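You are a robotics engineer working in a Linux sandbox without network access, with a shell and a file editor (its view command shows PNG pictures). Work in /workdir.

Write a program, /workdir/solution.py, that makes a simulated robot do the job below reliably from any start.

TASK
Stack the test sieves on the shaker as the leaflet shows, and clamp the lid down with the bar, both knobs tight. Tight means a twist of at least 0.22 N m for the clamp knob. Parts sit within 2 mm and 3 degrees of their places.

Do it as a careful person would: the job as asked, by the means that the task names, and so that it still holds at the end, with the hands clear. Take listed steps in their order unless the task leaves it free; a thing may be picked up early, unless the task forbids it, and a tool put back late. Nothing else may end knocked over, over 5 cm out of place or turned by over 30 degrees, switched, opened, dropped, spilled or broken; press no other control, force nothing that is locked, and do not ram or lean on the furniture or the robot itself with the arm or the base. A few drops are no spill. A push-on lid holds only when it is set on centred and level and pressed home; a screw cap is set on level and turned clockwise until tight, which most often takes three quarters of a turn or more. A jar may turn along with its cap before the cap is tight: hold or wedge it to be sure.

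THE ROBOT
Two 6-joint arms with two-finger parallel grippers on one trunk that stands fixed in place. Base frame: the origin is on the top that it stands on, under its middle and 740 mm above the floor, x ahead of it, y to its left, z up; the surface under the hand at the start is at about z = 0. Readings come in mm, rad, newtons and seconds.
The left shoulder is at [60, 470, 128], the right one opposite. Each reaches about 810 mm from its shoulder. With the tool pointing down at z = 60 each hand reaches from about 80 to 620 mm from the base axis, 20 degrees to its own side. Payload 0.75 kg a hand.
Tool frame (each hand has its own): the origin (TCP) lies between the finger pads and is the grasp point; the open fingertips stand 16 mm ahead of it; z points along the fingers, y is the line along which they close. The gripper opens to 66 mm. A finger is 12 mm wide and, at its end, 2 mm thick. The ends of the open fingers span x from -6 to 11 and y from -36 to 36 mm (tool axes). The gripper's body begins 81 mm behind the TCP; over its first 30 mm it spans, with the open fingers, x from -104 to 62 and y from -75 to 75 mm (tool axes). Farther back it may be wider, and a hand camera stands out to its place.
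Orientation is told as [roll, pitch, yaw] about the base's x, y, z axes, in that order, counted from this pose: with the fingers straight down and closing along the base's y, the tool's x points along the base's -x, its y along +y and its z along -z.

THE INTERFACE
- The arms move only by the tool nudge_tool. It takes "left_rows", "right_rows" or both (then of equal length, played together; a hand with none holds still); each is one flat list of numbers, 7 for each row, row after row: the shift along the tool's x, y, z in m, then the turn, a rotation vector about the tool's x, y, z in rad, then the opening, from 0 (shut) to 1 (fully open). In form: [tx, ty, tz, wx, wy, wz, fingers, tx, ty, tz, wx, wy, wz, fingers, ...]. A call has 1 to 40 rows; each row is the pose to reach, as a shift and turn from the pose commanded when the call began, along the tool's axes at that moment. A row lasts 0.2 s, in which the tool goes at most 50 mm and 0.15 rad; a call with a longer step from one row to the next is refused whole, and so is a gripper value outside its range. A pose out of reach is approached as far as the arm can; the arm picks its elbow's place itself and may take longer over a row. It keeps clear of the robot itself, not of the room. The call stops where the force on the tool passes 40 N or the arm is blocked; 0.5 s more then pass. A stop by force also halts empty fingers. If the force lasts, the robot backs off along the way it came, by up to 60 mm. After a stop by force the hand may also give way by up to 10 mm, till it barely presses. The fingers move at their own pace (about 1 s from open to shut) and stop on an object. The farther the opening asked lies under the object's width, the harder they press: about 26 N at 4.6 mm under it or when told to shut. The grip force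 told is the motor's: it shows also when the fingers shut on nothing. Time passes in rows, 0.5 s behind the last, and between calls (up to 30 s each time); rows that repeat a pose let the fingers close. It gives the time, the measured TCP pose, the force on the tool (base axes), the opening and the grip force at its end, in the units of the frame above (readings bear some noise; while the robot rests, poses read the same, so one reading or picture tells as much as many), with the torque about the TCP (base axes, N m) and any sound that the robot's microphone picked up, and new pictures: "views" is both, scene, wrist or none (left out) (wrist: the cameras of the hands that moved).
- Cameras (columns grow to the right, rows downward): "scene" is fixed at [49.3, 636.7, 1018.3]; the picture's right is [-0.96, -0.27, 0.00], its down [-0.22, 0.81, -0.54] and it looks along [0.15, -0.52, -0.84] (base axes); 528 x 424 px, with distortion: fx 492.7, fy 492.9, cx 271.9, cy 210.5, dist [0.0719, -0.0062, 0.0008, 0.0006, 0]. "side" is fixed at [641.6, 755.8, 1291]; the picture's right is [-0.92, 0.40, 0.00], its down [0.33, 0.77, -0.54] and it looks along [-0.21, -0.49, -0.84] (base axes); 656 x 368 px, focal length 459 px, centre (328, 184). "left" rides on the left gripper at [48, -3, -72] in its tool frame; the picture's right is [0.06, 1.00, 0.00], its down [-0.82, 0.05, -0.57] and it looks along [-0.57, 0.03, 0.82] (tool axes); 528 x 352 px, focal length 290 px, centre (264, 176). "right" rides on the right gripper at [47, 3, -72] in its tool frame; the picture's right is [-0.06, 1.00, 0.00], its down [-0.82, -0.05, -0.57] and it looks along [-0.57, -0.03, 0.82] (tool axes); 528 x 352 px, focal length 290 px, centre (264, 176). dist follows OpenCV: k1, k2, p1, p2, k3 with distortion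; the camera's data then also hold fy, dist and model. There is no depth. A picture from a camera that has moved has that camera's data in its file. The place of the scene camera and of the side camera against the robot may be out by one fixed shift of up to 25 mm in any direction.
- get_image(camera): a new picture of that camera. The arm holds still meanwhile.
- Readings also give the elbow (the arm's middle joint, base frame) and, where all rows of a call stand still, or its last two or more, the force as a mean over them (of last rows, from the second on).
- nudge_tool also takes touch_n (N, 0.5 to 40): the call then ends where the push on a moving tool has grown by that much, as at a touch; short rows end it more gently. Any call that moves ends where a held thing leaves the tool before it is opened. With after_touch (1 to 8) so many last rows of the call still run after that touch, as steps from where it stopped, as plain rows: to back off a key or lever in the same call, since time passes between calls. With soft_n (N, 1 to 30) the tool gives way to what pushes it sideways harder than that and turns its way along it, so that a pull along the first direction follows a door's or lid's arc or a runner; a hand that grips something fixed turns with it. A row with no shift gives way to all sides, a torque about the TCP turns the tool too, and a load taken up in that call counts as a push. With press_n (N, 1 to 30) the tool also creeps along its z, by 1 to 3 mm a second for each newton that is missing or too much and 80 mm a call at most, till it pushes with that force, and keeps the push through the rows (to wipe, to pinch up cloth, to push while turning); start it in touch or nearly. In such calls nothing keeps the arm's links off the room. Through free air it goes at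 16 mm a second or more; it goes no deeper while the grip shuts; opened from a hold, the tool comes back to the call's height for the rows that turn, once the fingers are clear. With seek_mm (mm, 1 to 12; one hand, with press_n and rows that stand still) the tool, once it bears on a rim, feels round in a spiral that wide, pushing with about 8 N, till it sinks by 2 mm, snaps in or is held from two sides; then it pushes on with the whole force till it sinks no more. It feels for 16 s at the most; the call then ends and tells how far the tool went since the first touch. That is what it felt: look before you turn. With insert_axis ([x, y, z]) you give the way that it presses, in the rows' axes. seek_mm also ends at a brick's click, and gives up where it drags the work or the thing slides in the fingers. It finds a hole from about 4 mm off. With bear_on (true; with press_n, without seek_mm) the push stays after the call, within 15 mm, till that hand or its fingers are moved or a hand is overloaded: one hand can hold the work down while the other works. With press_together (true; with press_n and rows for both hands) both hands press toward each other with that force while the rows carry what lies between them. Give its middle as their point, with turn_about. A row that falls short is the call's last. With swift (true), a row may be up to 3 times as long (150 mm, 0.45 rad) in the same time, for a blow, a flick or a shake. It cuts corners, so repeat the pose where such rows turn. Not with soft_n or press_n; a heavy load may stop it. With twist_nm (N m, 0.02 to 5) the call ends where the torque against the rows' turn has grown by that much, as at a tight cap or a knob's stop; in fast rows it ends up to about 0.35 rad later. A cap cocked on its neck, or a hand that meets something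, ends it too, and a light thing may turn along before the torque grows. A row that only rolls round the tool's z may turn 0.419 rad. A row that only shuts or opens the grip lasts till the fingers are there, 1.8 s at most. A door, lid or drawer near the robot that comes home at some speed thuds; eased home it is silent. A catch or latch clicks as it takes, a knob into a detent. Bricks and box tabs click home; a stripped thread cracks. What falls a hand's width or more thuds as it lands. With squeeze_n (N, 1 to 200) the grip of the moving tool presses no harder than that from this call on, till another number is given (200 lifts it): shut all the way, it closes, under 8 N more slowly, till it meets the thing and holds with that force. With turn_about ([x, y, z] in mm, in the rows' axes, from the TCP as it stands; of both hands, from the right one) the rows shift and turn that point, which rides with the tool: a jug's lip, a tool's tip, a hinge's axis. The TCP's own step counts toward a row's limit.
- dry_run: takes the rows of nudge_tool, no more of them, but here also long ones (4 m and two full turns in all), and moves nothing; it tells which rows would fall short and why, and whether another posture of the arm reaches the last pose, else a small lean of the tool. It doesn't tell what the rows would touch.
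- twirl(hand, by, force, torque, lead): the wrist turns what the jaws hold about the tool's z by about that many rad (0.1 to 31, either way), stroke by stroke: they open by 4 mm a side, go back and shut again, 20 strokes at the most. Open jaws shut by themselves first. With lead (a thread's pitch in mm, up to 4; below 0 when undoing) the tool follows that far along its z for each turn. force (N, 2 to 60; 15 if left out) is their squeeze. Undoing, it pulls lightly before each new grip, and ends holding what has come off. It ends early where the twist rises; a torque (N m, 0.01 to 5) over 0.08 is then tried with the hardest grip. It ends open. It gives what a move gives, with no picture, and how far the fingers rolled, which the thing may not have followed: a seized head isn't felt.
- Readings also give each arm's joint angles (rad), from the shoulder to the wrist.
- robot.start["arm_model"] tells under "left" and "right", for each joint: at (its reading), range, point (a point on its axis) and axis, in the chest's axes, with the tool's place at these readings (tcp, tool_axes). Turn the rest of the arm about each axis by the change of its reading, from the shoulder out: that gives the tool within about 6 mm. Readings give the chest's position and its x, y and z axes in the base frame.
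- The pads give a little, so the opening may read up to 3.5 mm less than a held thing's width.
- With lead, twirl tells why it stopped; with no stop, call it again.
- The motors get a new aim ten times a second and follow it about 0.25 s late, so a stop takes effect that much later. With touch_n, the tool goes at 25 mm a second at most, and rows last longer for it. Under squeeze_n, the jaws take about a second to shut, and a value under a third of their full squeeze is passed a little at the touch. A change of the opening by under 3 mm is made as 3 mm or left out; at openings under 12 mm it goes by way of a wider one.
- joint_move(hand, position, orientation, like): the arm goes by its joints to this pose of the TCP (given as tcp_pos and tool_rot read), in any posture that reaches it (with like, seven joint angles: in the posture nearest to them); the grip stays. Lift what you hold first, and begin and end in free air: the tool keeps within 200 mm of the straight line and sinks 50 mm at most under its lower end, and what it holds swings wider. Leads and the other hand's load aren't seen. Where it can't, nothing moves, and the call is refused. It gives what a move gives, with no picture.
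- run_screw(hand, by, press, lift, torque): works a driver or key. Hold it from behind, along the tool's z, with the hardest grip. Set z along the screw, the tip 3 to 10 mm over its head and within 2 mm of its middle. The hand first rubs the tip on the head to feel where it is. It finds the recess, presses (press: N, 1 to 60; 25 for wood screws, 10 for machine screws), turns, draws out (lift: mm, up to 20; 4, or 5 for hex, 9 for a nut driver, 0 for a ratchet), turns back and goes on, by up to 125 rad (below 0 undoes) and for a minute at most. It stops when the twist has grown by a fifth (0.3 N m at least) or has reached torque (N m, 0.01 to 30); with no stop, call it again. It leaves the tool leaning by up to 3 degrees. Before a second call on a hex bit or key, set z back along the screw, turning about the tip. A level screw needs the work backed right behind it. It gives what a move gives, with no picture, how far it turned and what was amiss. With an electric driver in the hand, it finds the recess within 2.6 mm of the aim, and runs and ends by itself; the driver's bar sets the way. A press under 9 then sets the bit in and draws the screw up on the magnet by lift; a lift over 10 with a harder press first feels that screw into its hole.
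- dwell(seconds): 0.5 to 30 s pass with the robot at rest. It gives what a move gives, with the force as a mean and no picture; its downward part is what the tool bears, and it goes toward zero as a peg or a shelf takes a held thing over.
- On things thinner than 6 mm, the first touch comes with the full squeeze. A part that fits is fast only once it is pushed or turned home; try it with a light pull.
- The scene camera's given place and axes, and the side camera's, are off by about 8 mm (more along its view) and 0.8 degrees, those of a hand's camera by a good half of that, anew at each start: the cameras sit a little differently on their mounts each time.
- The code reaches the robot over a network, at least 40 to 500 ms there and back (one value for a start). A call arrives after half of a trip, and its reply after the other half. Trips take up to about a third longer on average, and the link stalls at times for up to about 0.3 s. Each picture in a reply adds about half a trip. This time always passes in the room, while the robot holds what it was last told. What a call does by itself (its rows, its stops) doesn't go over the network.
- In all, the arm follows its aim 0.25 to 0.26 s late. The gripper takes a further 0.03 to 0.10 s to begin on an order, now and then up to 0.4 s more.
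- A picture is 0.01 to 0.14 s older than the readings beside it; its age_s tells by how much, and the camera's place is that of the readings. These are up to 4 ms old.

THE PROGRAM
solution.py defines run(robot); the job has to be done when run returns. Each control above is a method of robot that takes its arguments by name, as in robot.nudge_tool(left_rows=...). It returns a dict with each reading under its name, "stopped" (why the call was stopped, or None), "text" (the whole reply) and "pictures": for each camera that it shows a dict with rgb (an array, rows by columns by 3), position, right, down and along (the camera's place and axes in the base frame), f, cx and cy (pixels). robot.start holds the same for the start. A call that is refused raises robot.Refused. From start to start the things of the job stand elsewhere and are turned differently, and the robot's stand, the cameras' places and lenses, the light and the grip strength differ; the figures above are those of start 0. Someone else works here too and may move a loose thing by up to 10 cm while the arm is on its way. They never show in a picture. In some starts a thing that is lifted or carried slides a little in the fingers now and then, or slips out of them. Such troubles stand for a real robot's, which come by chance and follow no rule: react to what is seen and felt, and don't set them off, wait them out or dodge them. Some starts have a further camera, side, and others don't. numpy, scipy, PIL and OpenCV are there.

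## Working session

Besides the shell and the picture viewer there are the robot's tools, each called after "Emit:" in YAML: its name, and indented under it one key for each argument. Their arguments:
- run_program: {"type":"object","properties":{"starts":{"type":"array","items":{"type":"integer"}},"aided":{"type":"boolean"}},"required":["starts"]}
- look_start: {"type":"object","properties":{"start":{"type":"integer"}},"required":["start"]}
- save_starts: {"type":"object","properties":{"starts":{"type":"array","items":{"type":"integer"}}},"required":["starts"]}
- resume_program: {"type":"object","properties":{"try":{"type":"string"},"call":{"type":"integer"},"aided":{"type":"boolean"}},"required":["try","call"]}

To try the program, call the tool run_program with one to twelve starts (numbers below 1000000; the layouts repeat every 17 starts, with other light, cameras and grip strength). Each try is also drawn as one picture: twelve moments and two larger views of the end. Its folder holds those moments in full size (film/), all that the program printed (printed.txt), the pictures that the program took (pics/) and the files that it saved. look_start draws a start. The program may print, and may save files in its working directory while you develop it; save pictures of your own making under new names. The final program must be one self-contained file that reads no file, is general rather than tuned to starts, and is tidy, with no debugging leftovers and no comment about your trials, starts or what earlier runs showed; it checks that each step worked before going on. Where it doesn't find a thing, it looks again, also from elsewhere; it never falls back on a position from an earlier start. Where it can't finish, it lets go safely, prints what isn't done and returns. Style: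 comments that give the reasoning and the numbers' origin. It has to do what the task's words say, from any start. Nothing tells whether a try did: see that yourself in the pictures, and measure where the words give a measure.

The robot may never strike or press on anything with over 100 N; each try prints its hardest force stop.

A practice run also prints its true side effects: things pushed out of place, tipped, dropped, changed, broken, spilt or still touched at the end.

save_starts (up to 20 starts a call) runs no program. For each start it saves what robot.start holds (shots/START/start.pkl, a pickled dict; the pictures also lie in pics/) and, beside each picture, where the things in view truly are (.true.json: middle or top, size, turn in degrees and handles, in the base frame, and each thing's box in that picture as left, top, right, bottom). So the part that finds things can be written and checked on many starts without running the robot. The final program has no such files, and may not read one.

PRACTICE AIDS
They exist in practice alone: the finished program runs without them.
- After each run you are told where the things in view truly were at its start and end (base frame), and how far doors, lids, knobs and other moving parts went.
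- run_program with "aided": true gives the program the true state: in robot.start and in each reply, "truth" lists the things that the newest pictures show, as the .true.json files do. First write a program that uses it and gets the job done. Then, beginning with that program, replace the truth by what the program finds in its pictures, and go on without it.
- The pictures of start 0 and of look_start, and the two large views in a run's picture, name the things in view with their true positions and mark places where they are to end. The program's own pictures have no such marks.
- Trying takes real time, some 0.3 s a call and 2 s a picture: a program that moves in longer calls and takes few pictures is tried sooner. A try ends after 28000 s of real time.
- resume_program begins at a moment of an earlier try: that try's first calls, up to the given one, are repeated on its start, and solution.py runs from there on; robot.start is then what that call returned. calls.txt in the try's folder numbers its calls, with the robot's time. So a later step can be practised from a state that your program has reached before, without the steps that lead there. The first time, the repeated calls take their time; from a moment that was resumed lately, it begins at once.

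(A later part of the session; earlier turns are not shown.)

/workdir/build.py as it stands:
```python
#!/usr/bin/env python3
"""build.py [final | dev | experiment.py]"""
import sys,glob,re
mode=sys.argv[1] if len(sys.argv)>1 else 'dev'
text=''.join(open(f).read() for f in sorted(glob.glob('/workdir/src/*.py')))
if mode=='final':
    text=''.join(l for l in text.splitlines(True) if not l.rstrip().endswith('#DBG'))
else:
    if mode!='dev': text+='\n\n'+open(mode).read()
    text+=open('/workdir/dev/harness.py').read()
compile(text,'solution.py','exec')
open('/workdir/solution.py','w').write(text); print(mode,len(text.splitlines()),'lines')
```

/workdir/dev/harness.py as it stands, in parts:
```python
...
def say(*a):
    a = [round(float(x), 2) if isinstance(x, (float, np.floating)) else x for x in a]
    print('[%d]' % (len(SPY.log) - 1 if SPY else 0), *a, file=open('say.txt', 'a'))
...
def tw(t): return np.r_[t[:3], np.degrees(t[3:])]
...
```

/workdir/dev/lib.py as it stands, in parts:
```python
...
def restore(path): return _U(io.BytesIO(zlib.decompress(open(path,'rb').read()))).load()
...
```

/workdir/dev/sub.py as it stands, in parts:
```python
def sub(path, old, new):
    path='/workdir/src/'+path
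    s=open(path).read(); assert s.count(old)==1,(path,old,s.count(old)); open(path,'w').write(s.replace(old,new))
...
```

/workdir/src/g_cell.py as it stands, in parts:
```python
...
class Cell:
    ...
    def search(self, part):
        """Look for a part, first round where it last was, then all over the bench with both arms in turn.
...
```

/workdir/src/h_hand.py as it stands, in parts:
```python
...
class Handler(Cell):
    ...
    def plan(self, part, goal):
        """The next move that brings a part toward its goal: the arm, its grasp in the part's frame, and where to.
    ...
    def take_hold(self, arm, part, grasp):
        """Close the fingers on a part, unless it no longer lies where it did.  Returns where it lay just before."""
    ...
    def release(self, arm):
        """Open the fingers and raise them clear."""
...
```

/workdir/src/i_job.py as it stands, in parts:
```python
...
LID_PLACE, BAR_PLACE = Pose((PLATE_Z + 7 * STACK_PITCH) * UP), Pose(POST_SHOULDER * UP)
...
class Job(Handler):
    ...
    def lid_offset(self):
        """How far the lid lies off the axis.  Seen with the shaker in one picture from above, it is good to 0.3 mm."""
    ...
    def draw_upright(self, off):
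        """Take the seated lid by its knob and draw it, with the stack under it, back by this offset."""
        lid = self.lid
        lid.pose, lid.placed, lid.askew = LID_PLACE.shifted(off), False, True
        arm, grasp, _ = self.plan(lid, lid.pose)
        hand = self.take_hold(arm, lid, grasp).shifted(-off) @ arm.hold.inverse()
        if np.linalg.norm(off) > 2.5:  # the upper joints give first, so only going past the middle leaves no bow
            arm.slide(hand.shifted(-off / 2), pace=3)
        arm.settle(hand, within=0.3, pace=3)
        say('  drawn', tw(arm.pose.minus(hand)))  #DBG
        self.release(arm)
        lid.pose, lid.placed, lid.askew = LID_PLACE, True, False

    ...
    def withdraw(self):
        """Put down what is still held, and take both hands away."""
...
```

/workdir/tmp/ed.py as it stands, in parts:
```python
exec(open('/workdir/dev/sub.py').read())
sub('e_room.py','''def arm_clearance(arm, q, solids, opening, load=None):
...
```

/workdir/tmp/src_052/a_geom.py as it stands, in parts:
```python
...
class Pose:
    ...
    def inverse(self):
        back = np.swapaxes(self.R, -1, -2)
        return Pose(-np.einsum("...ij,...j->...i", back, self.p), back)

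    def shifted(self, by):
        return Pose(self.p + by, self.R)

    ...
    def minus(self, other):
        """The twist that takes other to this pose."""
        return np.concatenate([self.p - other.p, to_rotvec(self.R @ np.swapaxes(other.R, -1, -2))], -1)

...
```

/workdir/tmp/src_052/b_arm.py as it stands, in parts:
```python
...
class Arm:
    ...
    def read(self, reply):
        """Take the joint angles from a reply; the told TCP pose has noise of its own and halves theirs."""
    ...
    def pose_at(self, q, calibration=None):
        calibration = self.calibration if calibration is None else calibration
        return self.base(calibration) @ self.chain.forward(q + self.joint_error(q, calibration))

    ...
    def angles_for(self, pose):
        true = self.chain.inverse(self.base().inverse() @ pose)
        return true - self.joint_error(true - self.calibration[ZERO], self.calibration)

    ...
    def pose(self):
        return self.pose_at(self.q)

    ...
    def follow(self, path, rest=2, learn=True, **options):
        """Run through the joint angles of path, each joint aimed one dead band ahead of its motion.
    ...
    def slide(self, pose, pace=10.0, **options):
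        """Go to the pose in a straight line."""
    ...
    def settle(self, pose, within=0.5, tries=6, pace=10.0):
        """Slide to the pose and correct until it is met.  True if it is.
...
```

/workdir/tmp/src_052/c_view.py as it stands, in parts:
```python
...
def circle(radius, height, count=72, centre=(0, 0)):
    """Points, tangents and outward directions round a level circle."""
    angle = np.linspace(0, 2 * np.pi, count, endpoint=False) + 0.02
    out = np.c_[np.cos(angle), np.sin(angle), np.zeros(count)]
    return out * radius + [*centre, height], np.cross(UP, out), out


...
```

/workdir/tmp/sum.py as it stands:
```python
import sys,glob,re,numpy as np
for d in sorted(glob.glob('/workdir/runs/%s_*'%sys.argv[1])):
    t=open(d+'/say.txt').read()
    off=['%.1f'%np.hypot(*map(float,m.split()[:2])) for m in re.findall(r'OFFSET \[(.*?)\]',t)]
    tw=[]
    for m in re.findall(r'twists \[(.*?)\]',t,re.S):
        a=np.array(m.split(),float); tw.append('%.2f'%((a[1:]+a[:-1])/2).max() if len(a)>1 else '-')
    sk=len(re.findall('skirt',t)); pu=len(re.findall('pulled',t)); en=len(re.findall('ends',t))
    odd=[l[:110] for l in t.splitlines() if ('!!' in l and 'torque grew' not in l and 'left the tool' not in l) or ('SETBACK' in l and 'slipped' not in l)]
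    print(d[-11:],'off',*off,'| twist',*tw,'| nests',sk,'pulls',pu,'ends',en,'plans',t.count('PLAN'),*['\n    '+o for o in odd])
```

Emit:
run_program:
  starts: [94,95,96,97,98,99]

```text
start 94: the program ran to its end; ended at 1736 s after 724 calls; force stops 0; side effects: none; picture: runs/054_start94/film.png
truly, at the start (base frame, mm): sieve pan middle [111.0, -131.0, 14.0], turned 160.0 degrees; test sieve middle [444.0, 339.0, 14.0], turned -88.0 degrees; test sieve middle [249.0, -114.0, 14.0], turned -22.0 degrees; test sieve middle [372.0, 461.0, 14.0], turned 77.0 degrees; test sieve middle [291.0, -238.0, 14.0], turned 160.0 degrees; test sieve middle [224.0, 482.0, 14.0], turned 20.0 degrees; test sieve middle [164.0, 75.0, 14.0], turned 18.0 degrees; sieve lid middle [577.0, -166.0, 13.0], turned 94.0 degrees; clamp bar middle [442.0, -286.0, 14.0], turned 87.0 degrees; clamp knob middle [504.0, 481.0, 10.0], turned -145.0 degrees; clamp knob middle [445.0, 127.0, 10.0], turned 116.0 degrees; bar rest middle [452.0, -168.0, 7.0], turned -96.0 degrees
truly, at the end (base frame, mm): sieve pan middle [328.0, 119.0, 56.0], turned 33.0 degrees; test sieve middle [327.0, 119.0, 76.0], turned 22.0 degrees; test sieve middle [327.0, 119.0, 96.0], turned 98.0 degrees; test sieve middle [328.0, 119.0, 116.0], turned -73.0 degrees; test sieve middle [328.0, 119.0, 136.0], turned -41.0 degrees; test sieve middle [328.0, 120.0, 156.0], turned 21.0 degrees; test sieve middle [328.0, 119.0, 176.0], turned 86.0 degrees; sieve lid middle [329.0, 119.0, 195.0], turned -95.0 degrees; clamp bar middle [327.0, 120.0, 214.0], turned -90.0 degrees; clamp knob middle [328.0, 198.0, 230.0], turned -104.0 degrees; clamp knob middle [328.0, 42.0, 230.0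], turned 157.0 degrees; sealed pellet jar middle [638.0, -540.0, 63.0], turned -84.0 degrees; sealed pellet jar middle [658.0, -440.0, 63.0], turned -85.0 degrees
the pan is not where it was; trying again
the bar slipped out of the fingers; trying again
The sieves are stacked and the lid is clamped.

start 95: the program ran to its end; ended at 1854 s after 734 calls; force stops 0; side effects: none; picture: runs/054_start95/film.png
truly, at the start (base frame, mm): sieve pan middle [308.0, -83.0, 14.0], turned 84.0 degrees; test sieve middle [164.0, 41.0, 14.0], turned 145.0 degrees; test sieve middle [89.0, -103.0, 14.0], turned 103.0 degrees; test sieve middle [345.0, 356.0, 14.0], turned -179.0 degrees; test sieve middle [228.0, -219.0, 14.0], turned -82.0 degrees; test sieve middle [331.0, 494.0, 14.0], turned 118.0 degrees; test sieve middle [129.0, 304.0, 14.0], turned 11.0 degrees; sieve lid middle [421.0, -308.0, 13.0], turned 158.0 degrees; clamp bar middle [392.0, -167.0, 15.0], turned -4.0 degrees; clamp knob middle [424.0, 273.0, 10.0], turned 135.0 degrees; clamp knob middle [46.0, 293.0, 10.0], turned 91.0 degrees; bar rest middle [465.0, -117.0, 7.0], turned -92.0 degrees; leaflet middle [608.0, 65.0, 133.0], turned -91.0 degrees
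truly, at the end (base frame, mm): sieve pan middle [328.0, 120.0, 56.0], turned -36.0 degrees; test sieve middle [328.0, 121.0, 76.0], turned 118.0 degrees; test sieve middle [328.0, 120.0, 96.0], turned -7.0 degrees; test sieve middle [328.0, 119.0, 116.0], turned -9.0 degrees; test sieve middle [328.0, 120.0, 136.0], turned 122.0 degrees; test sieve middle [328.0, 120.0, 156.0], turned 129.0 degrees; test sieve middle [328.0, 120.0, 176.0], turned 112.0 degrees; sieve lid middle [328.0, 120.0, 195.0], turned -172.0 degrees; clamp bar middle [328.0, 119.0, 214.0], turned 90.0 degrees; clamp knob middle [328.0, 42.0, 230.0], turned -150.0 degrees; clamp knob middle [328.0, 198.0, 230.0], turned -160.0 degrees; sealed pellet jar middle [638.0, -540.0, 63.0], turned -84.0 degrees; sealed pellet jar middle [658.0, -440.0, 63.0], turned -85.0 degrees
the knob is not where it was; trying again
The sieves are stacked and the lid is clamped.

start 96: the program ran to its end; ended at 1696 s after 700 calls; force stops 0; side effects: none; picture: runs/054_start96/film.png
truly, at the start (base frame, mm): sieve pan middle [87.0, 139.0, 14.0], turned -158.0 degrees; test sieve middle [160.0, 295.0, 14.0], turned -93.0 degrees; test sieve middle [208.0, -214.0, 14.0], turned -110.0 degrees; test sieve middle [457.0, 518.0, 14.0], turned 122.0 degrees; test sieve middle [222.0, -80.0, 14.0], turned 150.0 degrees; test sieve middle [305.0, 574.0, 14.0], turned -146.0 degrees; test sieve middle [316.0, 319.0, 14.0], turned -80.0 degrees; sieve lid middle [321.0, -214.0, 13.0], turned -85.0 degrees; clamp bar middle [320.0, -337.0, 6.0], turned -24.0 degrees; clamp knob middle [413.0, -4.0, 10.0], turned -143.0 degrees; clamp knob middle [201.0, 409.0, 10.0], turned -128.0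 degrees; sealed pellet jar middle [588.0, -540.0, 63.0], turned -84.0 degrees; sealed pellet jar middle [608.0, -440.0, 63.0], turned -85.0 degrees; leaflet middle [611.0, 102.0, 133.0], turned -88.0 degrees
truly, at the end (base frame, mm): sieve pan middle [278.0, 119.0, 56.0], turned -168.0 degrees; test sieve middle [278.0, 119.0, 76.0], turned -11.0 degrees; test sieve middle [278.0, 120.0, 96.0], turned 173.0 degrees; test sieve middle [278.0, 120.0, 116.0], turned -137.0 degrees; test sieve middle [278.0, 119.0, 136.0], turned 50.0 degrees; test sieve middle [278.0, 120.0, 156.0], turned -125.0 degrees; test sieve middle [278.0, 120.0, 176.0], turned -69.0 degrees; sieve lid middle [277.0, 121.0, 195.0], turned 135.0 degrees; clamp bar middle [278.0, 119.0, 214.0], turned 90.0 degrees; clamp knob middle [278.0, 42.0, 230.0], turned -163.0 degrees; clamp knob middle [278.0, 198.0, 230.0], turned -67.0 degrees; sealed pellet jar middle [588.0, -540.0, 63.0], turned -84.0 degrees; sealed pellet jar middle [608.0, -440.0, 63.0], turned -85.0 degrees
the blue sieve slipped out of the fingers; trying again
The sieves are stacked and the lid is clamped.

start 97: the program ran to its end; ended at 1652 s after 694 calls; force stops 0; side effects: none; picture: runs/054_start97/film.png
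truly, at the start (base frame, mm): sieve pan middle [255.0, -211.0, 14.0], turned 5.0 degrees; test sieve middle [188.0, 159.0, 14.0], turned -146.0 degrees; test sieve middle [190.0, -334.0, 14.0], turned -85.0 degrees; test sieve middle [466.0, 416.0, 14.0], turned 169.0 degrees; test sieve middle [139.0, -14.0, 14.0], turned -27.0 degrees; test sieve middle [263.0, 473.0, 14.0], turned 63.0 degrees; test sieve middle [293.0, 328.0, 14.0], turned 174.0 degrees; sieve lid middle [298.0, -401.0, 13.0], turned -171.0 degrees; clamp bar middle [483.0, -245.0, 20.0], turned -98.0 degrees; clamp knob middle [402.0, 295.0, 10.0], turned -135.0 degrees; clamp knob middle [303.0, 186.0, 10.0], turned -19.0 degrees; bar rest middle [483.0, -245.0, 7.0], turned -98.0 degrees
truly, at the end (base frame, mm): sieve pan middle [328.0, 20.0, 56.0], turned 63.0 degrees; test sieve middle [328.0, 20.0, 76.0], turned 12.0 degrees; test sieve middle [328.0, 19.0, 96.0], turned 55.0 degrees; test sieve middle [328.0, 20.0, 116.0], turned -101.0 degrees; test sieve middle [328.0, 20.0, 136.0], turned -178.0 degrees; test sieve middle [328.0, 20.0, 156.0], turned 122.0 degrees; test sieve middle [328.0, 20.0, 176.0], turned -77.0 degrees; sieve lid middle [327.0, 20.0, 195.0], turned 99.0 degrees; clamp bar middle [327.0, 20.0, 214.0], turned -90.0 degrees; clamp knob middle [328.0, 98.0, 230.0], turned 15.0 degrees; clamp knob middle [328.0, -58.0, 230.0], turned 73.0 degrees; bar rest middle [483.0, -245.0, 7.0], turned -98.0 degrees; sealed pellet jar middle [658.0, -540.0, 63.0], turned -85.0 degrees
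the pan is not where it was; trying again
The sieves are stacked and the lid is clamped.

start 98: the program ran to its end; ended at 1763 s after 702 calls; force stops 0; side effects: none; picture: runs/054_start98/film.png
truly, at the start (base frame, mm): sieve pan middle [369.0, -99.0, 14.0], turned -85.0 degrees; test sieve middle [185.0, 220.0, 14.0], turned 98.0 degrees; test sieve middle [118.0, -231.0, 14.0], turned -38.0 degrees; test sieve middle [347.0, 420.0, 14.0], turned -78.0 degrees; test sieve middle [259.0, -128.0, 14.0], turned 76.0 degrees; test sieve middle [244.0, 557.0, 14.0], turned -61.0 degrees; test sieve middle [302.0, 288.0, 14.0], turned -96.0 degrees; sieve lid middle [180.0, 21.0, 13.0], turned -107.0 degrees; clamp bar middle [396.0, -304.0, 6.0], turned -133.0 degrees; clamp knob middle [168.0, 131.0, 10.0], turned 25.0 degrees; clamp knob middle [209.0, 372.0, 10.0], turned 81.0 degrees; bar rest middle [463.0, -130.0, 7.0], turned -90.0 degrees; leaflet middle [643.0, 103.0, 133.0], turned -88.0 degrees
truly, at the end (base frame, mm): sieve pan middle [328.0, 120.0, 56.0], turned 136.0 degrees; test sieve middle [328.0, 120.0, 76.0], turned -114.0 degrees; test sieve middle [328.0, 119.0, 96.0], turned -168.0 degrees; test sieve middle [328.0, 119.0, 116.0], turned 5.0 degrees; test sieve middle [328.0, 120.0, 136.0], turned 4.0 degrees; test sieve middle [327.0, 120.0, 156.0], turned -79.0 degrees; test sieve middle [328.0, 120.0, 176.0], turned 1.0 degrees; sieve lid middle [328.0, 120.0, 195.0], turned -7.0 degrees; clamp bar middle [328.0, 119.0, 214.0], turned 90.0 degrees; clamp knob middle [328.0, 42.0, 230.0], turned 76.0 degrees; clamp knob middle [328.0, 198.0, 230.0], turned -178.0 degrees; sealed pellet jar middle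 [638.0, -540.0, 63.0], turned -84.0 degrees; sealed pellet jar middle [658.0, -440.0, 63.0], turned -85.0 degrees
the blue sieve is not where it was; trying again
The sieves are stacked and the lid is clamped.

start 99: the program ran to its end; ended at 1652 s after 701 calls; force stops 0; side effects: none; picture: runs/054_start99/film.png
truly, at the start (base frame, mm): sieve pan middle [379.0, -224.0, 14.0], turned -93.0 degrees; test sieve middle [188.0, 160.0, 14.0], turned 155.0 degrees; test sieve middle [144.0, -145.0, 14.0], turned -122.0 degrees; test sieve middle [422.0, 275.0, 14.0], turned -171.0 degrees; test sieve middle [265.0, -160.0, 14.0], turned -98.0 degrees; test sieve middle [263.0, 447.0, 14.0], turned 162.0 degrees; test sieve middle [291.0, 281.0, 14.0], turned -77.0 degrees; sieve lid middle [223.0, -417.0, 13.0], turned 57.0 degrees; clamp bar middle [512.0, -353.0, 6.0], turned 161.0 degrees; clamp knob middle [510.0, 324.0, 10.0], turned -67.0 degrees; clamp knob middle [97.0, 187.0, 10.0], turned 6.0 degrees; bar rest middle [463.0, -230.0, 7.0], turned -90.0 degrees; leaflet middle [617.0, -35.0, 133.0], turned -92.0 degrees
truly, at the end (base frame, mm): sieve pan middle [328.0, 19.0, 56.0], turned 28.0 degrees; test sieve middle [328.0, 20.0, 76.0], turned -56.0 degrees; test sieve middle [328.0, 20.0, 96.0], turned 67.0 degrees; test sieve middle [328.0, 19.0, 116.0], turned -61.0 degrees; test sieve middle [328.0, 20.0, 136.0], turned -20.0 degrees; test sieve middle [327.0, 20.0, 156.0], turned -128.0 degrees; test sieve middle [328.0, 20.0, 176.0], turned 32.0 degrees; sieve lid middle [328.0, 20.0, 195.0], turned -103.0 degrees; clamp bar middle [328.0, 21.0, 214.0], turned 90.0 degrees; clamp knob middle [328.0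, 98.0, 230.0], turned 34.0 degrees; clamp knob middle [328.0, -58.0, 230.0], turned 84.0 degrees; bar rest middle [463.0, -230.0, 7.0], turned -90.0 degrees; sealed pellet jar middle [658.0, -540.0, 63.0], turned -85.0 degrees
The sieves are stacked and the lid is clamped.
```

```bash
cd /workdir && python tmp/sum.py 054; grep -h "route" runs/054_*/say.txt | grep -v "route 18 \[" | cut -c1-150; cat > tmp/drag.py <<'EOF'
import glob,re,sys,numpy as np
for d in sorted(glob.glob('runs/%s_*'%sys.argv[1])):
    L=[l for l in open(d+'/say.txt') if re.search(r'OFFSET|drawn|inspect bar|ends|down \[',l)]
    i=max(k for k,l in enumerate(L) if 'inspect bar' in l) if any('inspect bar' in l for l in L) else None
    if i is None: continue
    v=lambda l:np.array(re.search(r'\[([-\d. ]+)\]',l[l.index(']')+1:]).group(1).split(),float)
    before=v([l for l in L[:i] if 'OFFSET' in l][-1])[:2]; after=[v(l)[:2] for l in L[i:] if 'OFFSET' in l]
    dn=[v(l) for l in L[:i] if 'down' in l][-2:]
    en=v([l for l in L[:i] if 'ends' in l][-1])
    print(d[5:],before,'drag',(after[0]-before).round(1),'then',(after[-1]-after[0]).round(1),'down',dn[0][:3],dn[1][:3],'ends',en, 'drawn' if any('drawn' in l for l in L) else '')
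EOF
python tmp/drag.py 054
```

```text
054_start94 off 1.2 0.5 1.1 1.0 | twist 0.47 0.43 0.43 0.43 | nests 8 pulls 2 ends 1 plans 17 
    [82] SETBACK the pan is not where it was
054_start95 off 0.5 0.8 0.1 | twist 0.43 0.43 0.42 0.51 | nests 10 pulls 2 ends 1 plans 15 
    [416] SETBACK the knob is not where it was
054_start96 off 0.8 0.8 0.8 | twist 0.43 0.45 0.48 0.42 | nests 9 pulls 2 ends 1 plans 13
054_start97 off 1.8 0.3 1.1 0.3 | twist 0.43 0.46 0.52 0.48 | nests 8 pulls 2 ends 1 plans 14 
    [101] SETBACK the pan is not where it was
054_start98 off 0.4 0.1 0.7 | twist 0.42 0.43 0.45 0.47 | nests 8 pulls 2 ends 1 plans 13 
    [175] SETBACK the blue sieve is not where it was
054_start99 off 1.1 0.4 0.3 0.6 | twist 0.39 0.39 0.43 0.42 | nests 8 pulls 2 ends 1 plans 12
[149]    route 18 False
[149]    route 16 False
[149]    route 14 [[-225, -260, 75], [-150, -48, 90], [-127, -40, 155], [-39, 1, 131]]
[178]    route 18 False
[178]    route 16 False
[178]    route 14 False
[178]    route 12 [[-40, 2, 137], [-77, 12, 150], [-44, -80, 251], [-27, -591, 328]]
[250]    route 18 False
[250]    route 16 False
[250]    route 14 [[-43, -237, 71], [-81, -164, 100], [-109, -109, 218], [-39, -6, 170]]
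[99]    route 18 False
[99]    route 16 [[31, -211, 76], [-56, -173, 203], [-147, -85, 118], [-68, -50, 121], [-38, -26, 109], [-20, -34, 92]]
054_start94 [ 0.48 -0.1 ] drag [ 0.4 -0.7] then [-0.2  0. ] down [-0.34  1.06  0.17] [-0.24  0.34 -1.34] ends [1.5  0.76] drawn
054_start95 [-0.23  0.47] drag [-0.1 -1.2] then [0.2 0.8] down [-0.29  1.17  1.96] [ 0.23  0.07 -2.02] ends [0.54 0.45] 
054_start96 [-0.47  0.64] drag [0.4 0.2] then [-0.2 -0. ] down [ 0.13 -0.28 -2.27] [-0.04 -0.3  -1.63] ends [0.53 0.61] 
054_start97 [-0.3   0.16] drag [-0.7 -0.6] then [0.7 0.2] down [-0.83 -0.74 -0.79] [-0.19 -1.07  1.29] ends [3.89 3.65] drawn
054_start98 [0.32 0.27] drag [-0.4 -0.4] then [0.7 0.1] down [ 0.14  0.12 -1.19] [ 0.03 -0.33 -1.  ] ends [1.75 1.15] 
054_start99 [0.36 0.24] drag [-0.4 -0.5] then [ 0.5 -0. ] down [ 0.31  0.09 -4.12] [-0.52 -0.45 -0.24] ends [2.04 1.42] drawn
```

Emit:
run_program:
  starts: [100,101,102,103,104,105]

```text
start 100: the program ran to its end; ended at 1686 s after 663 calls; force stops 0; side effects: none; picture: runs/055_start100/film.png
truly, at the start (base frame, mm): sieve pan middle [116.0, -64.0, 14.0], turned 35.0 degrees; test sieve middle [224.0, 177.0, 14.0], turned -44.0 degrees; test sieve middle [113.0, -318.0, 14.0], turned -73.0 degrees; test sieve middle [400.0, 280.0, 14.0], turned -81.0 degrees; test sieve middle [470.0, -68.0, 14.0], turned -92.0 degrees; test sieve middle [178.0, 302.0, 14.0], turned -5.0 degrees; test sieve middle [388.0, 168.0, 14.0], turned -168.0 degrees; sieve lid middle [291.0, -303.0, 13.0], turned -121.0 degrees; clamp bar middle [397.0, -192.0, 6.0], turned 8.0 degrees; clamp knob middle [412.0, 416.0, 10.0], turned 162.0 degrees; clamp knob middle [486.0, 230.0, 10.0], turned -179.0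 degrees; bar rest middle [463.0, -280.0, 7.0], turned -90.0 degrees
truly, at the end (base frame, mm): sieve pan middle [327.0, -30.0, 56.0], turned -119.0 degrees; test sieve middle [327.0, -30.0, 76.0], turned 136.0 degrees; test sieve middle [327.0, -29.0, 96.0], turned 47.0 degrees; test sieve middle [327.0, -30.0, 116.0], turned -173.0 degrees; test sieve middle [327.0, -30.0, 136.0], turned -174.0 degrees; test sieve middle [327.0, -29.0, 156.0], turned 174.0 degrees; test sieve middle [328.0, -30.0, 176.0], turned -68.0 degrees; sieve lid middle [327.0, -30.0, 195.0], turned 99.0 degrees; clamp bar middle [328.0, -30.0, 214.0], turned 90.0 degrees; clamp knob middle [328.0, 48.0, 230.0], turned -49.0 degrees; clamp knob middle [328.0, -108.0, 230.0], turned -67.0 degrees; bar rest middle [463.0, -280.0, 7.0], turned -90.0 degrees
the pan is not where it was; trying again
The sieves are stacked and the lid is clamped.

start 101: the program ran to its end; ended at 1602 s after 660 calls; force stops 0; side effects: none; picture: runs/055_start101/film.png
truly, at the start (base frame, mm): sieve pan middle [274.0, -148.0, 14.0], turned 155.0 degrees; test sieve middle [314.0, 337.0, 14.0], turned -115.0 degrees; test sieve middle [131.0, 137.0, 14.0], turned 43.0 degrees; test sieve middle [408.0, 485.0, 14.0], turned 5.0 degrees; test sieve middle [494.0, 117.0, 14.0], turned -95.0 degrees; test sieve middle [232.0, 513.0, 14.0], turned -10.0 degrees; test sieve middle [453.0, 249.0, 14.0], turned -114.0 degrees; sieve lid middle [331.0, -296.0, 13.0], turned -46.0 degrees; clamp bar middle [485.0, -211.0, 16.0], turned -96.0 degrees; clamp knob middle [428.0, 395.0, 10.0], turned 10.0 degrees; clamp knob middle [531.0, 426.0, 10.0], turned -115.0 degrees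; sealed pellet jar middle [638.0, -540.0, 63.0], turned -84.0 degrees; sealed pellet jar middle [658.0, -440.0, 63.0], turned -85.0 degrees
truly, at the end (base frame, mm): sieve pan middle [328.0, 119.0, 56.0], turned 75.0 degrees; test sieve middle [328.0, 119.0, 76.0], turned 104.0 degrees; test sieve middle [328.0, 119.0, 96.0], turned -168.0 degrees; test sieve middle [328.0, 118.0, 116.0], turned -145.0 degrees; test sieve middle [329.0, 119.0, 136.0], turned 166.0 degrees; test sieve middle [329.0, 119.0, 156.0], turned -18.0 degrees; test sieve middle [328.0, 120.0, 176.0], turned -54.0 degrees; sieve lid middle [327.0, 120.0, 195.0], turned -26.0 degrees; clamp bar middle [328.0, 119.0, 214.0], turned 90.0 degrees; clamp knob middle [328.0, 42.0, 230.0], turned 51.0 degrees; clamp knob middle [328.0, 198.0, 230.0], turned 15.0 degrees; sealed pellet jar middle [638.0, -540.0, 63.0], turned -84.0 degrees; sealed pellet jar middle [658.0, -440.0, 63.0], turned -85.0 degrees
The sieves are stacked and the lid is clamped.

start 102: the program ran to its end; ended at 1642 s after 609 calls; force stops 0; side effects: none; picture: runs/055_start102/film.png
truly, at the start (base frame, mm): sieve pan middle [235.0, -206.0, 14.0], turned 29.0 degrees; test sieve middle [119.0, 222.0, 14.0], turned -82.0 degrees; test sieve middle [91.0, -292.0, 14.0], turned -44.0 degrees; test sieve middle [502.0, 436.0, 14.0], turned 64.0 degrees; test sieve middle [120.0, -79.0, 14.0], turned 91.0 degrees; test sieve middle [331.0, 388.0, 14.0], turned 166.0 degrees; test sieve middle [486.0, -55.0, 14.0], turned -175.0 degrees; sieve lid middle [444.0, -384.0, 13.0], turned -140.0 degrees; clamp bar middle [428.0, -215.0, 20.0], turned -105.0 degrees; clamp knob middle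 [460.0, 38.0, 10.0], turned 22.0 degrees; clamp knob middle [289.0, 201.0, 10.0], turned -38.0 degrees; bar rest middle [428.0, -215.0, 7.0], turned -105.0 degrees
truly, at the end (base frame, mm): sieve pan middle [329.0, 20.0, 56.0], turned -161.0 degrees; test sieve middle [328.0, 20.0, 76.0], turned 105.0 degrees; test sieve middle [328.0, 20.0, 96.0], turned 115.0 degrees; test sieve middle [328.0, 20.0, 116.0], turned 144.0 degrees; test sieve middle [328.0, 20.0, 136.0], turned -60.0 degrees; test sieve middle [328.0, 20.0, 156.0], turned -82.0 degrees; test sieve middle [328.0, 20.0, 176.0], turned 165.0 degrees; sieve lid middle [327.0, 20.0, 195.0], turned 179.0 degrees; clamp bar middle [328.0, 21.0, 214.0], turned 90.0 degrees; clamp knob middle [328.0, -58.0, 230.0], turned 11.0 degrees; clamp knob middle [328.0, 98.0, 230.0], turned 112.0 degrees; bar rest middle [428.0, -215.0, 7.0], turned -105.0 degrees; sealed pellet jar middle [658.0, -540.0, 63.0], turned -85.0 degrees
The sieves are stacked and the lid is clamped.

start 103: the program ran to its end; ended at 1629 s after 693 calls; force stops 0; side effects: none; picture: runs/055_start103/film.png
truly, at the start (base frame, mm): sieve pan middle [364.0, -228.0, 14.0], turned 112.0 degrees; test sieve middle [133.0, 39.0, 14.0], turned -24.0 degrees; test sieve middle [188.0, -386.0, 14.0], turned 77.0 degrees; test sieve middle [336.0, 156.0, 14.0], turned -78.0 degrees; test sieve middle [225.0, -200.0, 14.0], turned 28.0 degrees; test sieve middle [137.0, 248.0, 14.0], turned -87.0 degrees; test sieve middle [497.0, 276.0, 14.0], turned 157.0 degrees; sieve lid middle [349.0, -358.0, 13.0], turned 102.0 degrees; clamp bar middle [511.0, -361.0, 6.0], turned -179.0 degrees; clamp knob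 middle [346.0, 322.0, 10.0], turned -22.0 degrees; clamp knob middle [266.0, 324.0, 10.0], turned 86.0 degrees; bar rest middle [463.0, -280.0, 7.0], turned -90.0 degrees
truly, at the end (base frame, mm): sieve pan middle [328.0, -29.0, 56.0], turned -57.0 degrees; test sieve middle [328.0, -29.0, 76.0], turned -3.0 degrees; test sieve middle [328.0, -30.0, 96.0], turned 25.0 degrees; test sieve middle [328.0, -31.0, 116.0], turned 70.0 degrees; test sieve middle [328.0, -31.0, 136.0], turned -112.0 degrees; test sieve middle [327.0, -31.0, 156.0], turned 42.0 degrees; test sieve middle [328.0, -30.0, 176.0], turned -154.0 degrees; sieve lid middle [328.0, -30.0, 195.0], turned -58.0 degrees; clamp bar middle [328.0, -30.0, 214.0], turned -90.0 degrees; clamp knob middle [328.0, -108.0, 230.0], turned 10.0 degrees; clamp knob middle [328.0, 48.0, 230.0], turned -93.0 degrees; bar rest middle [463.0, -280.0, 7.0], turned -90.0 degrees
The sieves are stacked and the lid is clamped.

start 104: the program ran to its end; ended at 1681 s after 633 calls; force stops 0; side effects: none; picture: runs/055_start104/film.png
truly, at the start (base frame, mm): sieve pan middle [449.0, 21.0, 14.0], turned 161.0 degrees; test sieve middle [302.0, 279.0, 14.0], turned 101.0 degrees; test sieve middle [180.0, -358.0, 14.0], turned -108.0 degrees; test sieve middle [458.0, 207.0, 14.0], turned 101.0 degrees; test sieve middle [152.0, -218.0, 14.0], turned -154.0 degrees; test sieve middle [195.0, 87.0, 14.0], turned 102.0 degrees; test sieve middle [104.0, 293.0, 14.0], turned -173.0 degrees; sieve lid middle [120.0, -30.0, 13.0], turned -156.0 degrees; clamp bar middle [344.0, -368.0, 6.0], turned -72.0 degrees; clamp knob middle [212.0, 391.0, 10.0], turned 74.0 degrees; clamp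 knob middle [420.0, 433.0, 10.0], turned -52.0 degrees; bar rest middle [463.0, -230.0, 7.0], turned -90.0 degrees; leaflet middle [645.0, -77.0, 133.0], turned -83.0 degrees
truly, at the end (base frame, mm): sieve pan middle [328.0, 20.0, 56.0], turned -119.0 degrees; test sieve middle [328.0, 21.0, 76.0], turned -69.0 degrees; test sieve middle [328.0, 21.0, 96.0], turned 43.0 degrees; test sieve middle [328.0, 21.0, 116.0], turned 31.0 degrees; test sieve middle [328.0, 20.0, 136.0], turned 26.0 degrees; test sieve middle [328.0, 20.0, 156.0], turned 171.0 degrees; test sieve middle [328.0, 19.0, 176.0], turned -4.0 degrees; sieve lid middle [328.0, 19.0, 195.0], turned 134.0 degrees; clamp bar middle [328.0, 21.0, 214.0], turned -90.0 degrees; clamp knob middle [328.0, -58.0, 230.0], turned 151.0 degrees; clamp knob middle [328.0, 98.0, 230.0], turned 99.0 degrees; bar rest middle [463.0, -230.0, 7.0], turned -90.0 degrees; sealed pellet jar middle [658.0, -540.0, 63.0], turned -85.0 degrees
The sieves are stacked and the lid is clamped.

start 105: the program ran to its end; ended at 1777 s after 740 calls; force stops 0; side effects: none; picture: runs/055_start105/film.png
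truly, at the start (base frame, mm): sieve pan middle [363.0, -58.0, 14.0], turned 179.0 degrees; test sieve middle [105.0, 158.0, 14.0], turned 76.0 degrees; test sieve middle [165.0, 38.0, 14.0], turned 121.0 degrees; test sieve middle [572.0, 511.0, 14.0], turned -66.0 degrees; test sieve middle [168.0, -248.0, 14.0], turned 142.0 degrees; test sieve middle [336.0, 530.0, 14.0], turned -56.0 degrees; test sieve middle [383.0, 332.0, 14.0], turned 1.0 degrees; sieve lid middle [289.0, -177.0, 13.0], turned 7.0 degrees; clamp bar middle [473.0, -171.0, 20.0], turned -91.0 degrees; clamp knob middle [217.0, 400.0, 10.0], turned -13.0 degrees; clamp knob middle [279.0, 305.0, 10.0], turned -73.0 degrees; bar rest middle [473.0, -171.0, 7.0], turned -91.0 degrees; leaflet middle [666.0, 137.0, 133.0], turned -88.0 degrees
truly, at the end (base frame, mm): sieve pan middle [328.0, 121.0, 56.0], turned 21.0 degrees; test sieve middle [328.0, 120.0, 76.0], turned -124.0 degrees; test sieve middle [328.0, 120.0, 96.0], turned 80.0 degrees; test sieve middle [328.0, 120.0, 116.0], turned 15.0 degrees; test sieve middle [328.0, 119.0, 136.0], turned 71.0 degrees; test sieve middle [328.0, 120.0, 156.0], turned -5.0 degrees; test sieve middle [328.0, 120.0, 176.0], turned 29.0 degrees; sieve lid middle [328.0, 121.0, 195.0], turned 66.0 degrees; clamp bar middle [328.0, 119.0, 214.0], turned 90.0 degrees; clamp knob middle [328.0, 198.0, 230.0], turned 57.0 degrees; clamp knob middle [328.0, 42.0, 230.0], turned -176.0 degrees; sealed pellet jar middle [638.0, -540.0, 63.0], turned -84.0 degrees; sealed pellet jar middle [658.0, -440.0, 63.0], turned -85.0 degrees
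the orange sieve slipped out of the fingers; trying again
The sieves are stacked and the lid is clamped.
```

```bash
cd /workdir && python tmp/sum.py 055; python tmp/drag.py 055;  grep -E "PLAN|off \[|inspect|OFFSET|drawn|skirt|checkpoint set" runs/055_start101/say.txt | grep -v "share.*iv" | cut -c1-150 | head -60; ls shots | head -30; cat shots/*/pics/*scene*.true.json 2>/dev/null | head -c 600
```

```text
55_start100 off 0.7 0.3 0.5 | twist 0.45 0.43 0.45 0.45 | nests 8 pulls 2 ends 1 plans 13 
    [87] SETBACK the pan is not where it was
55_start101 off 0.4 0.2 0.1 | twist 0.48 0.43 0.46 0.46 | nests 10 pulls 2 ends 1 plans 13
55_start102 off 0.8 0.5 0.5 | twist 0.43 0.42 0.47 0.46 | nests 8 pulls 2 ends 1 plans 11
55_start103 off 0.3 0.8 0.6 | twist 0.44 0.43 0.43 0.45 | nests 8 pulls 2 ends 1 plans 12
55_start104 off 1.4 0.4 0.9 0.8 | twist 0.42 0.43 0.47 0.46 | nests 8 pulls 3 ends 1 plans 12
55_start105 off 1.0 0.2 0.4 | twist 0.46 0.43 0.46 0.43 | nests 8 pulls 2 ends 1 plans 15
055_start100 [-0.63  0.24] drag [0.5 0. ] then [-0.4 -0.5] down [ 0.12  0.25 -2.71] [ 0.06  0.08 -1.99] ends [0.49 0.4 ] 
055_start101 [-0.36  0.04] drag [ 0.2 -0.1] then [0.1 0. ] down [ 0.58 -0.32 -0.71] [-0.31 -0.07 -1.4 ] ends [1.07 1.08] 
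055_start102 [-0.8   0.22] drag [ 0.3 -0.4] then [ 0.1 -0.2] down [ 0.74 -0.1   2.34] [-0.34  0.08 -0.82] ends [1.62 1.79] 
055_start103 [0.25 0.04] drag [ 0.5 -0.4] then [-0.2  0.2] down [-0.15 -0.52 -1.59] [-0.52  0.09 -1.97] ends [0.42 0.59] 
055_start104 [ 0.14 -0.39] drag [ 0.1 -0.5] then [0.  0.1] down [-0.29 -0.43 -1.3 ] [ 0.34  1.21 -1.69] ends [-0.06  1.57] drawn
055_start105 [-0.57  0.77] drag [ 0.4 -0.7] then [0.2 0.3] down [ 0.02  0.98 -1.32] [ 0.3   0.12 -1.22] ends [-0.15  1.27] 
[78] PLAN pan 22.14 22.14 left tilt 30 to [ 0.  0. 42.]
[101]     skirt [-0.27 -0.48  0.71] 1.26
[101]     off [-0.27 -0.48  0.71]
[104]   inspect pan [ 0.37 -0.08 -0.   -0.67 -0.12  0.  ] share 0.92 scores 116.76 119.03
[104] checkpoint set the pan on 104
[104] PLAN purple sieve 24.14 24.14 left tilt 20 to [ 0.  0. 62.]
[125]     skirt [0.98 0.33 0.81] 0.94
[125]     off [0.98 0.33 0.81]
[126]     off [0.5  0.12 0.19]
[129]   inspect purple sieve [ 0.63 -0.02  0.34  0.39 -0.13  0.  ] share 0.84 scores 138.69 133.2
[129] checkpoint set the purple sieve on 129
[129] PLAN yellow sieve 24.14 24.14 left tilt 20 to [ 0.  0. 82.]
[151]     skirt [0.33 0.2  0.88] 1.11
[151]     off [0.33 0.2  0.88]
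[154]   inspect yellow sieve [ 0.02  0.05  0.06  0.5  -0.22  0.  ] share 0.91 scores 150.09 147.66
[154] checkpoint set the yellow sieve on 154
[154] PLAN blue sieve 24.14 24.14 left tilt 20 to [  0.   0. 102.]
[178]     skirt [ 0.36 -0.53  0.24] 0.47
[178]     off [ 0.36 -0.53  0.24]
[181]   inspect blue sieve [ 0.27 -0.81  0.18  0.5   0.17  0.  ] share 0.91 scores 156.96 152.05
[181] checkpoint set the blue sieve on 181
[181] PLAN red sieve 24.19 24.19 left tilt 20 to [  0.   0. 122.]
[199]     skirt [ 0.38 -0.43  0.99] 1.26
[199]     off [ 0.38 -0.43  0.99]
[202]   inspect red sieve [ 0.79 -0.89  0.14  0.5   0.31 -0.  ] share 0.78 scores 126.06 125.08
[202] checkpoint set the red sieve on 202
[202] PLAN green sieve 24.16 24.16 left tilt 20 to [  0.   0. 142.]
[219]     skirt [ 0.5  -0.18  1.11] 1.28
[219]     off [ 0.5  -0.18  1.11]
[222]   inspect green sieve [ 0.4  -0.1   0.43  0.52  0.53 -0.  ] share 0.84 scores 126.95 123.21
[222] checkpoint set the green sieve on 222
[222] PLAN orange sieve 24.25 24.25 left tilt 20 to [  0.   0. 162.]
[242]     skirt [ 0.87 -3.85  6.54] 8.03
[253]     skirt [-0.1   0.85  6.21] 7.62
[258]     skirt [1.93 0.17 0.31] 0.48
[258]     off [1.93 0.17 0.31]
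[259]     off [ 1.06 -0.27  0.13]
[260]     off [ 0.84 -0.02  0.28]
[263]   inspect orange sieve [ 0.66 -0.26  0.22  0.02 -0.16  0.  ] share 0.81 scores 139.35 138.27
[263] checkpoint set the orange sieve on 263
[263] PLAN lid 0.0 24.19 right tilt 0 to [ -75. -175.    0.]
[282]   inspect lid [ 0.64  0.33 -0.16 -0.45 -0.63 -0.  ] share 1.0 scores 87.83 85.7
[282] PLAN lid 22.13 22.13 left tilt 10 to [  0.   0. 182.]
[307]     skirt [0.05 0.34 0.66] 0.82
[307]     off [0.05 0.34 0.66]
[310]   inspect lid [-0.2   0.58 -0.42  0.81 -0.12 -0.  ] share 0.98 scores 95.42 94.27
[310] checkpoint set the lid on 310
[314] OFFSET [-0.36  0.04  0.  ] abs [0.03 0.31 0.73] share 0.96 eye [ 10.76   5.51 372.24]
[314] PLAN bar 0.0 24.16 right tilt 0 to [ -50. -175.    0.]
[335]   inspect bar [-0.53  0.5   0.46  0.39  0.8   0.23] share 0.99 scores 85.19 84.44
[335] PLAN bar 24.1 24.1 left tilt 0 to [  0.   0. 208.]
[365]   inspect bar [ 0.4   0.59  0.44 -0.33 -0.01 -0.02] share 0.91 scores 86.4 85.5
[369] OFFSET [-0.18 -0.09  0.  ] abs [-0.37  0.11  0.26] share 0.48 eye [  8.63   5.93 374.35]
[369] PLAN knob 24.24 24.24 left tilt 0 to [  0.  78. 228.]
[472] PLAN knob 22.11 22.11 left tilt 10 to [  0. -78. 228.]
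[659] OFFSET [-0.12 -0.06  0.  ] abs [-0.04 -0.    0.36] share 0.49 eye [  8.32   6.09 373.23]
0
1
10
11
12
13
14
15
16
2
3
4
5
6
7
8
9
{"time_s": 0.0, "things": [{"name": "sieve pan", "centre": [235.0, -206.0, 14.0], "size": [81.0, 81.0, 27.0], "yaw": 29.0, "tilt": 0, "foot_top_z": [0.0, 27.0], "box": [277, 128, 307, 157]}, {"name": "test sieve", "centre": [119.0, 222.0, 14.0], "size": [81.0, 81.0, 27.0], "yaw": -82.0, "tilt": 0, "foot_top_z": [0.0, 27.0], "box": [277, 281, 314, 319]}, {"name": "test sieve", "centre": [91.0, -292.0, 14.0], "size": [81.0, 81.0, 27.0], "yaw": -44.0, "tilt": 0, "foot_top_z": [0.0, 27.0], "box": [336, 115, 368, 143]}, {"name": "test sieve", "centre": [502.0, 436.0, 14.0], "size": [81.0, 81.0, 27.
```

```bash
cd /workdir && cat > dev/e18.py <<'EOF'
def run(robot):
    job = restore('/workdir/runs/055_start101/ckpt_310.z'); JOB.append(job)
    for a in job.arms: a.read(robot.start)
    self = job
    def truth(arm):
        T = robot.get_image(camera='scene').get('truth') or []
        say('TRUTH', [tuple(int(v) for v in t['centre']) for t in sorted(T, key=lambda t: t['centre'][2]) if 'sieve' in t['name']])
    off = job.lid_offset(); truth(None)
    lid = self.lid
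    lid.pose, lid.placed, lid.askew = LID_PLACE.shifted(off), False, True
    arm, grasp, _ = self.plan(lid, lid.pose)
    hand = self.take_hold(arm, lid, grasp).shifted(-off) @ arm.hold.inverse()
    truth(arm)
    n = 64
    angle = np.linspace(0, 8 * np.pi, n); radius = np.linspace(3.5, 0.5, n)
    path = arm.angles_for(hand.shifted(np.c_[radius * np.cos(angle), radius * np.sin(angle), 0 * angle]))
    for piece in np.split(path, 16):
        arm.follow(piece, learn=False)
        say('spiral', tw(arm.pose.minus(hand)), 'aim', (arm.pose_at(piece[-1]).p - hand.p)[:2]); truth(arm)
    arm.settle(hand, within=0.3, pace=3)
    say('  drawn', tw(arm.pose.minus(hand))); truth(arm)
    self.release(arm)
    lid.pose, lid.placed, lid.askew = LID_PLACE, True, False
    job.lid_offset(); truth(arm)
    job.withdraw()
EOF
./build.py dev/e18.py
```

```text
dev/e18.py 2361 lines
```

Emit:
resume_program:
  try: "055_start101"
  call: 310
  aided: true

```text
start 101: the program ran to its end; ended at 769 s after 61 calls; force stops 0; side effects: none; picture: runs/056_start101/film.png
truly, at the start (base frame, mm): sieve pan middle [274.0, -148.0, 14.0], turned 155.0 degrees; test sieve middle [314.0, 337.0, 14.0], turned -115.0 degrees; test sieve middle [131.0, 137.0, 14.0], turned 43.0 degrees; test sieve middle [408.0, 485.0, 14.0], turned 5.0 degrees; test sieve middle [494.0, 117.0, 14.0], turned -95.0 degrees; test sieve middle [232.0, 513.0, 14.0], turned -10.0 degrees; test sieve middle [453.0, 249.0, 14.0], turned -114.0 degrees; sieve lid middle [331.0, -296.0, 13.0], turned -46.0 degrees; clamp bar middle [485.0, -211.0, 16.0], turned -96.0 degrees; clamp knob middle [428.0, 395.0, 10.0], turned 10.0 degrees; clamp knob middle [531.0, 426.0, 10.0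], turned -115.0 degrees; sealed pellet jar middle [638.0, -540.0, 63.0], turned -84.0 degrees; sealed pellet jar middle [658.0, -440.0, 63.0], turned -85.0 degrees
truly, at the end (base frame, mm): sieve pan middle [328.0, 119.0, 56.0], turned 75.0 degrees; test sieve middle [328.0, 119.0, 76.0], turned 104.0 degrees; test sieve middle [328.0, 119.0, 96.0], turned -168.0 degrees; test sieve middle [328.0, 119.0, 116.0], turned -145.0 degrees; test sieve middle [328.0, 119.0, 136.0], turned 166.0 degrees; test sieve middle [328.0, 120.0, 156.0], turned -18.0 degrees; test sieve middle [328.0, 120.0, 176.0], turned -56.0 degrees; sieve lid middle [329.0, 120.0, 195.0], turned -26.0 degrees; clamp bar middle [485.0, -211.0, 16.0], turned -96.0 degrees; clamp knob middle [428.0, 395.0, 10.0], turned 10.0 degrees; clamp knob middle [531.0, 426.0, 10.0], turned -115.0 degrees; sealed pellet jar middle [638.0, -540.0, 63.0], turned -84.0 degrees; sealed pellet jar middle [658.0, -440.0, 63.0], turned -85.0 degrees
```

```bash
cd /workdir && cat > tmp/tr.py <<'EOF'
import sys,re,numpy as np
for l in open(sys.argv[1]+'/say.txt'):
    if 'TRUTH' in l:
        T=np.array(eval(l.split('TRUTH')[1]))
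        if len(T):
            ax=np.array([278 if T[0,0]<300 else 328, round((T[0,1]-20)/50)*50+20]); print('      z0',T[0,2],'x',''.join('%3d'%v for v in T[:,0]-ax[0]),'  y',''.join('%3d'%v for v in T[:,1]-ax[1]))
    elif re.search('spiral|drawn|OFFSET|Error|!!',l): print(l[:130].rstrip())
EOF
python tmp/tr.py $(ls -d runs/056_*)
```

```text
[4] OFFSET [-0.43  0.03  0.  ] abs [-0.21  0.11  0.81] share 0.95 eye [ 10.01   4.81 372.2 ]
      z0 56 x   0  0  0  0  1  1  0 -1   y  -1 -1 -1 -2 -1 -1  0  0
      z0 56 x   0  0  0  0  1  1  0  0   y  -1 -1 -1 -2 -1 -1  0  0
[15] spiral [ 0.74  2.07  0.07 -0.16  0.05 -0.17] aim [1.23 3.13]
      z0 56 x   0  0  0  0  0  0  0  1   y  -1 -1 -1 -1  0  1  2  2
[17] spiral [-1.48  0.57  0.42 -0.04 -0.09 -0.19] aim [-2.98  1.08]
      z0 56 x   0  0  0  0  0  0 -1 -1   y  -1 -1 -1 -1  0  1  1  1
[19] spiral [-1.33 -2.41  0.28 -0.1   0.08 -0.15] aim [-0.95 -2.82]
      z0 56 x   0  0  0  0  0 -1 -1 -1   y  -1 -1 -1 -1 -1 -1 -2 -2
[21] spiral [ 1.34 -0.96  0.24  0.01  0.07 -0.27] aim [ 2.66 -0.82]
      z0 56 x   0  0  0  0  0  0  1  2   y  -1 -1 -1 -1 -1 -1 -1 -1
[23] spiral [ 0.56  1.51  0.01 -0.04 -0.02 -0.12] aim [0.7 2.5]
      z0 56 x   0  0  0  0  0  0  1  1   y  -1 -1 -1 -1 -1  0  1  1
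[25] spiral [-1.52  0.44  0.04 -0.12 -0.07 -0.01] aim [-2.33  0.6 ]
      z0 56 x   0  0  0  0  0  0 -1 -1   y  -1 -1 -1 -1 -1  0  0  0
[27] spiral [-0.72 -1.97  0.17  0.17  0.03 -0.15] aim [-0.49 -2.16]
      z0 56 x   0  0  0  0  0  0  0  0   y  -1 -1 -1 -1 -1  0 -1 -2
[29] spiral [ 1.64 -1.3   0.49 -0.25  0.1  -0.22] aim [ 1.98 -0.4 ]
      z0 56 x   0  0  0  0  0  1  1  2   y  -1 -1 -1 -1 -1 -1 -1 -1
[31] spiral [ 0.59  0.91 -0.   -0.11  0.1   0.03] aim [0.32 1.81]
      z0 56 x   0  0  0  0  0  1  1  1   y  -1 -1 -1 -1 -1  0  0  1
[33] spiral [-0.49  0.12  0.04 -0.1  -0.02 -0.02] aim [-1.63  0.25]
      z0 56 x   0  0  0  0  0  1  0  0   y  -1 -1 -1 -1 -1  0  0  0
[35] spiral [-0.53 -0.4   0.36 -0.13 -0.06 -0.05] aim [-0.18 -1.44]
      z0 56 x   0  0  0  0  0  1  0  0   y  -1 -1 -1 -1 -1  0  0  0
[37] spiral [ 0.18 -1.13  0.18  0.05  0.08 -0.1 ] aim [ 1.25 -0.12]
      z0 56 x   0  0  0  0  0  1  0  0   y  -1 -1 -1 -1 -1  0  0 -1
[39] spiral [-0.56  0.33  0.21 -0.23  0.03 -0.13] aim [0.08 1.07]
      z0 56 x   0  0  0  0  0  1  0  0   y  -1 -1 -1 -1 -1  0  0  0
[41] spiral [-0.92  1.16  0.51  0.01  0.18 -0.1 ] aim [-0.88  0.05]
      z0 56 x   0  0  0  0  0  0  0 -1   y  -1 -1 -1 -1 -1  0  1  1
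[43] spiral [-0.27 -0.1  -0.05 -0.16  0.02 -0.15] aim [-0.02 -0.69]
      z0 56 x   0  0  0  0  0  0  0  0   y  -1 -1 -1 -1 -1  0  0  0
[45] spiral [-0.28 -0.09  0.02 -0.17  0.01 -0.15] aim [0.5 0. ]
      z0 56 x   0  0  0  0  0  0  0  0   y  -1 -1 -1 -1 -1  0  0  0
[52]   drawn [ 0.16 -0.29  0.69 -0.05 -0.01 -0.04]
      z0 56 x   0  0  0  0  0  0  0  0   y  -1 -1 -1 -1 -1  0  0  0
[59] OFFSET [ 0.69 -0.47  0.  ] abs [ 0.74 -0.29  0.29] share 0.92 eye [  9.77   4.72 371.37]
      z0 56 x   0  0  0  0  0  0  0  1   y  -1 -1 -1 -1 -1  0  0  0
```

```bash
cd /workdir && python - <<'EOF'
exec(open('/workdir/dev/sub.py').read())
sub('i_job.py','''        """Take the seated lid by its knob and draw it, with the stack under it, back by this offset."""
''','''        """Take the seated lid, which is off by so much, by its knob, and stir the stack upright with it.

        The upper joints give first, so a straight pull would leave a bow.  In a shrinking spiral, each part trails
        the one above on a smaller circle and so comes to the middle.  Its 4.5 mm are within the joints' summed play.
        """
''')
sub('i_job.py','''        if np.linalg.norm(off) > 2.5:  # the upper joints give first, so only going past the middle leaves no bow
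            arm.slide(hand.shifted(-off / 2), pace=3)
''','''        spiral = np.tile(circle(1, 0, 16)[0], (5, 1)) * np.linspace(4.5, 0.5, 80)[:, None]
        arm.follow(arm.angles_for(hand.shifted(spiral)), learn=False)
''')
EOF
cat > dev/e18.py <<'EOF'
CK = '/workdir/runs/055_start101/ckpt_310.z'
def run(robot):
    job = restore(CK); JOB.append(job)
    for a in job.arms: a.read(robot.start)
    def truth():
        T = robot.get_image(camera='scene').get('truth') or []
        say('TRUTH', [tuple(int(v) for v in t['centre']) for t in sorted(T, key=lambda t: t['centre'][2]) if 'sieve' in t['name']])
    off = job.lid_offset(); truth()
    for _ in range(3):
        job.draw_upright(off)
        off = job.lid_offset(); truth()
    job.withdraw()
EOF
./build.py dev/e18.py; grep "lid on" runs/054_start94/say.txt runs/055_start103/say.txt runs/055_start104/say.txt runs/054_start97/say.txt
```

```text
dev/e18.py 2352 lines
runs/054_start94/say.txt:[325] checkpoint set the lid on 325
runs/055_start103/say.txt:[278] checkpoint set the lid on 278
runs/055_start104/say.txt:[275] checkpoint set the lid on 275
runs/054_start97/say.txt:[314] checkpoint set the lid on 314
```

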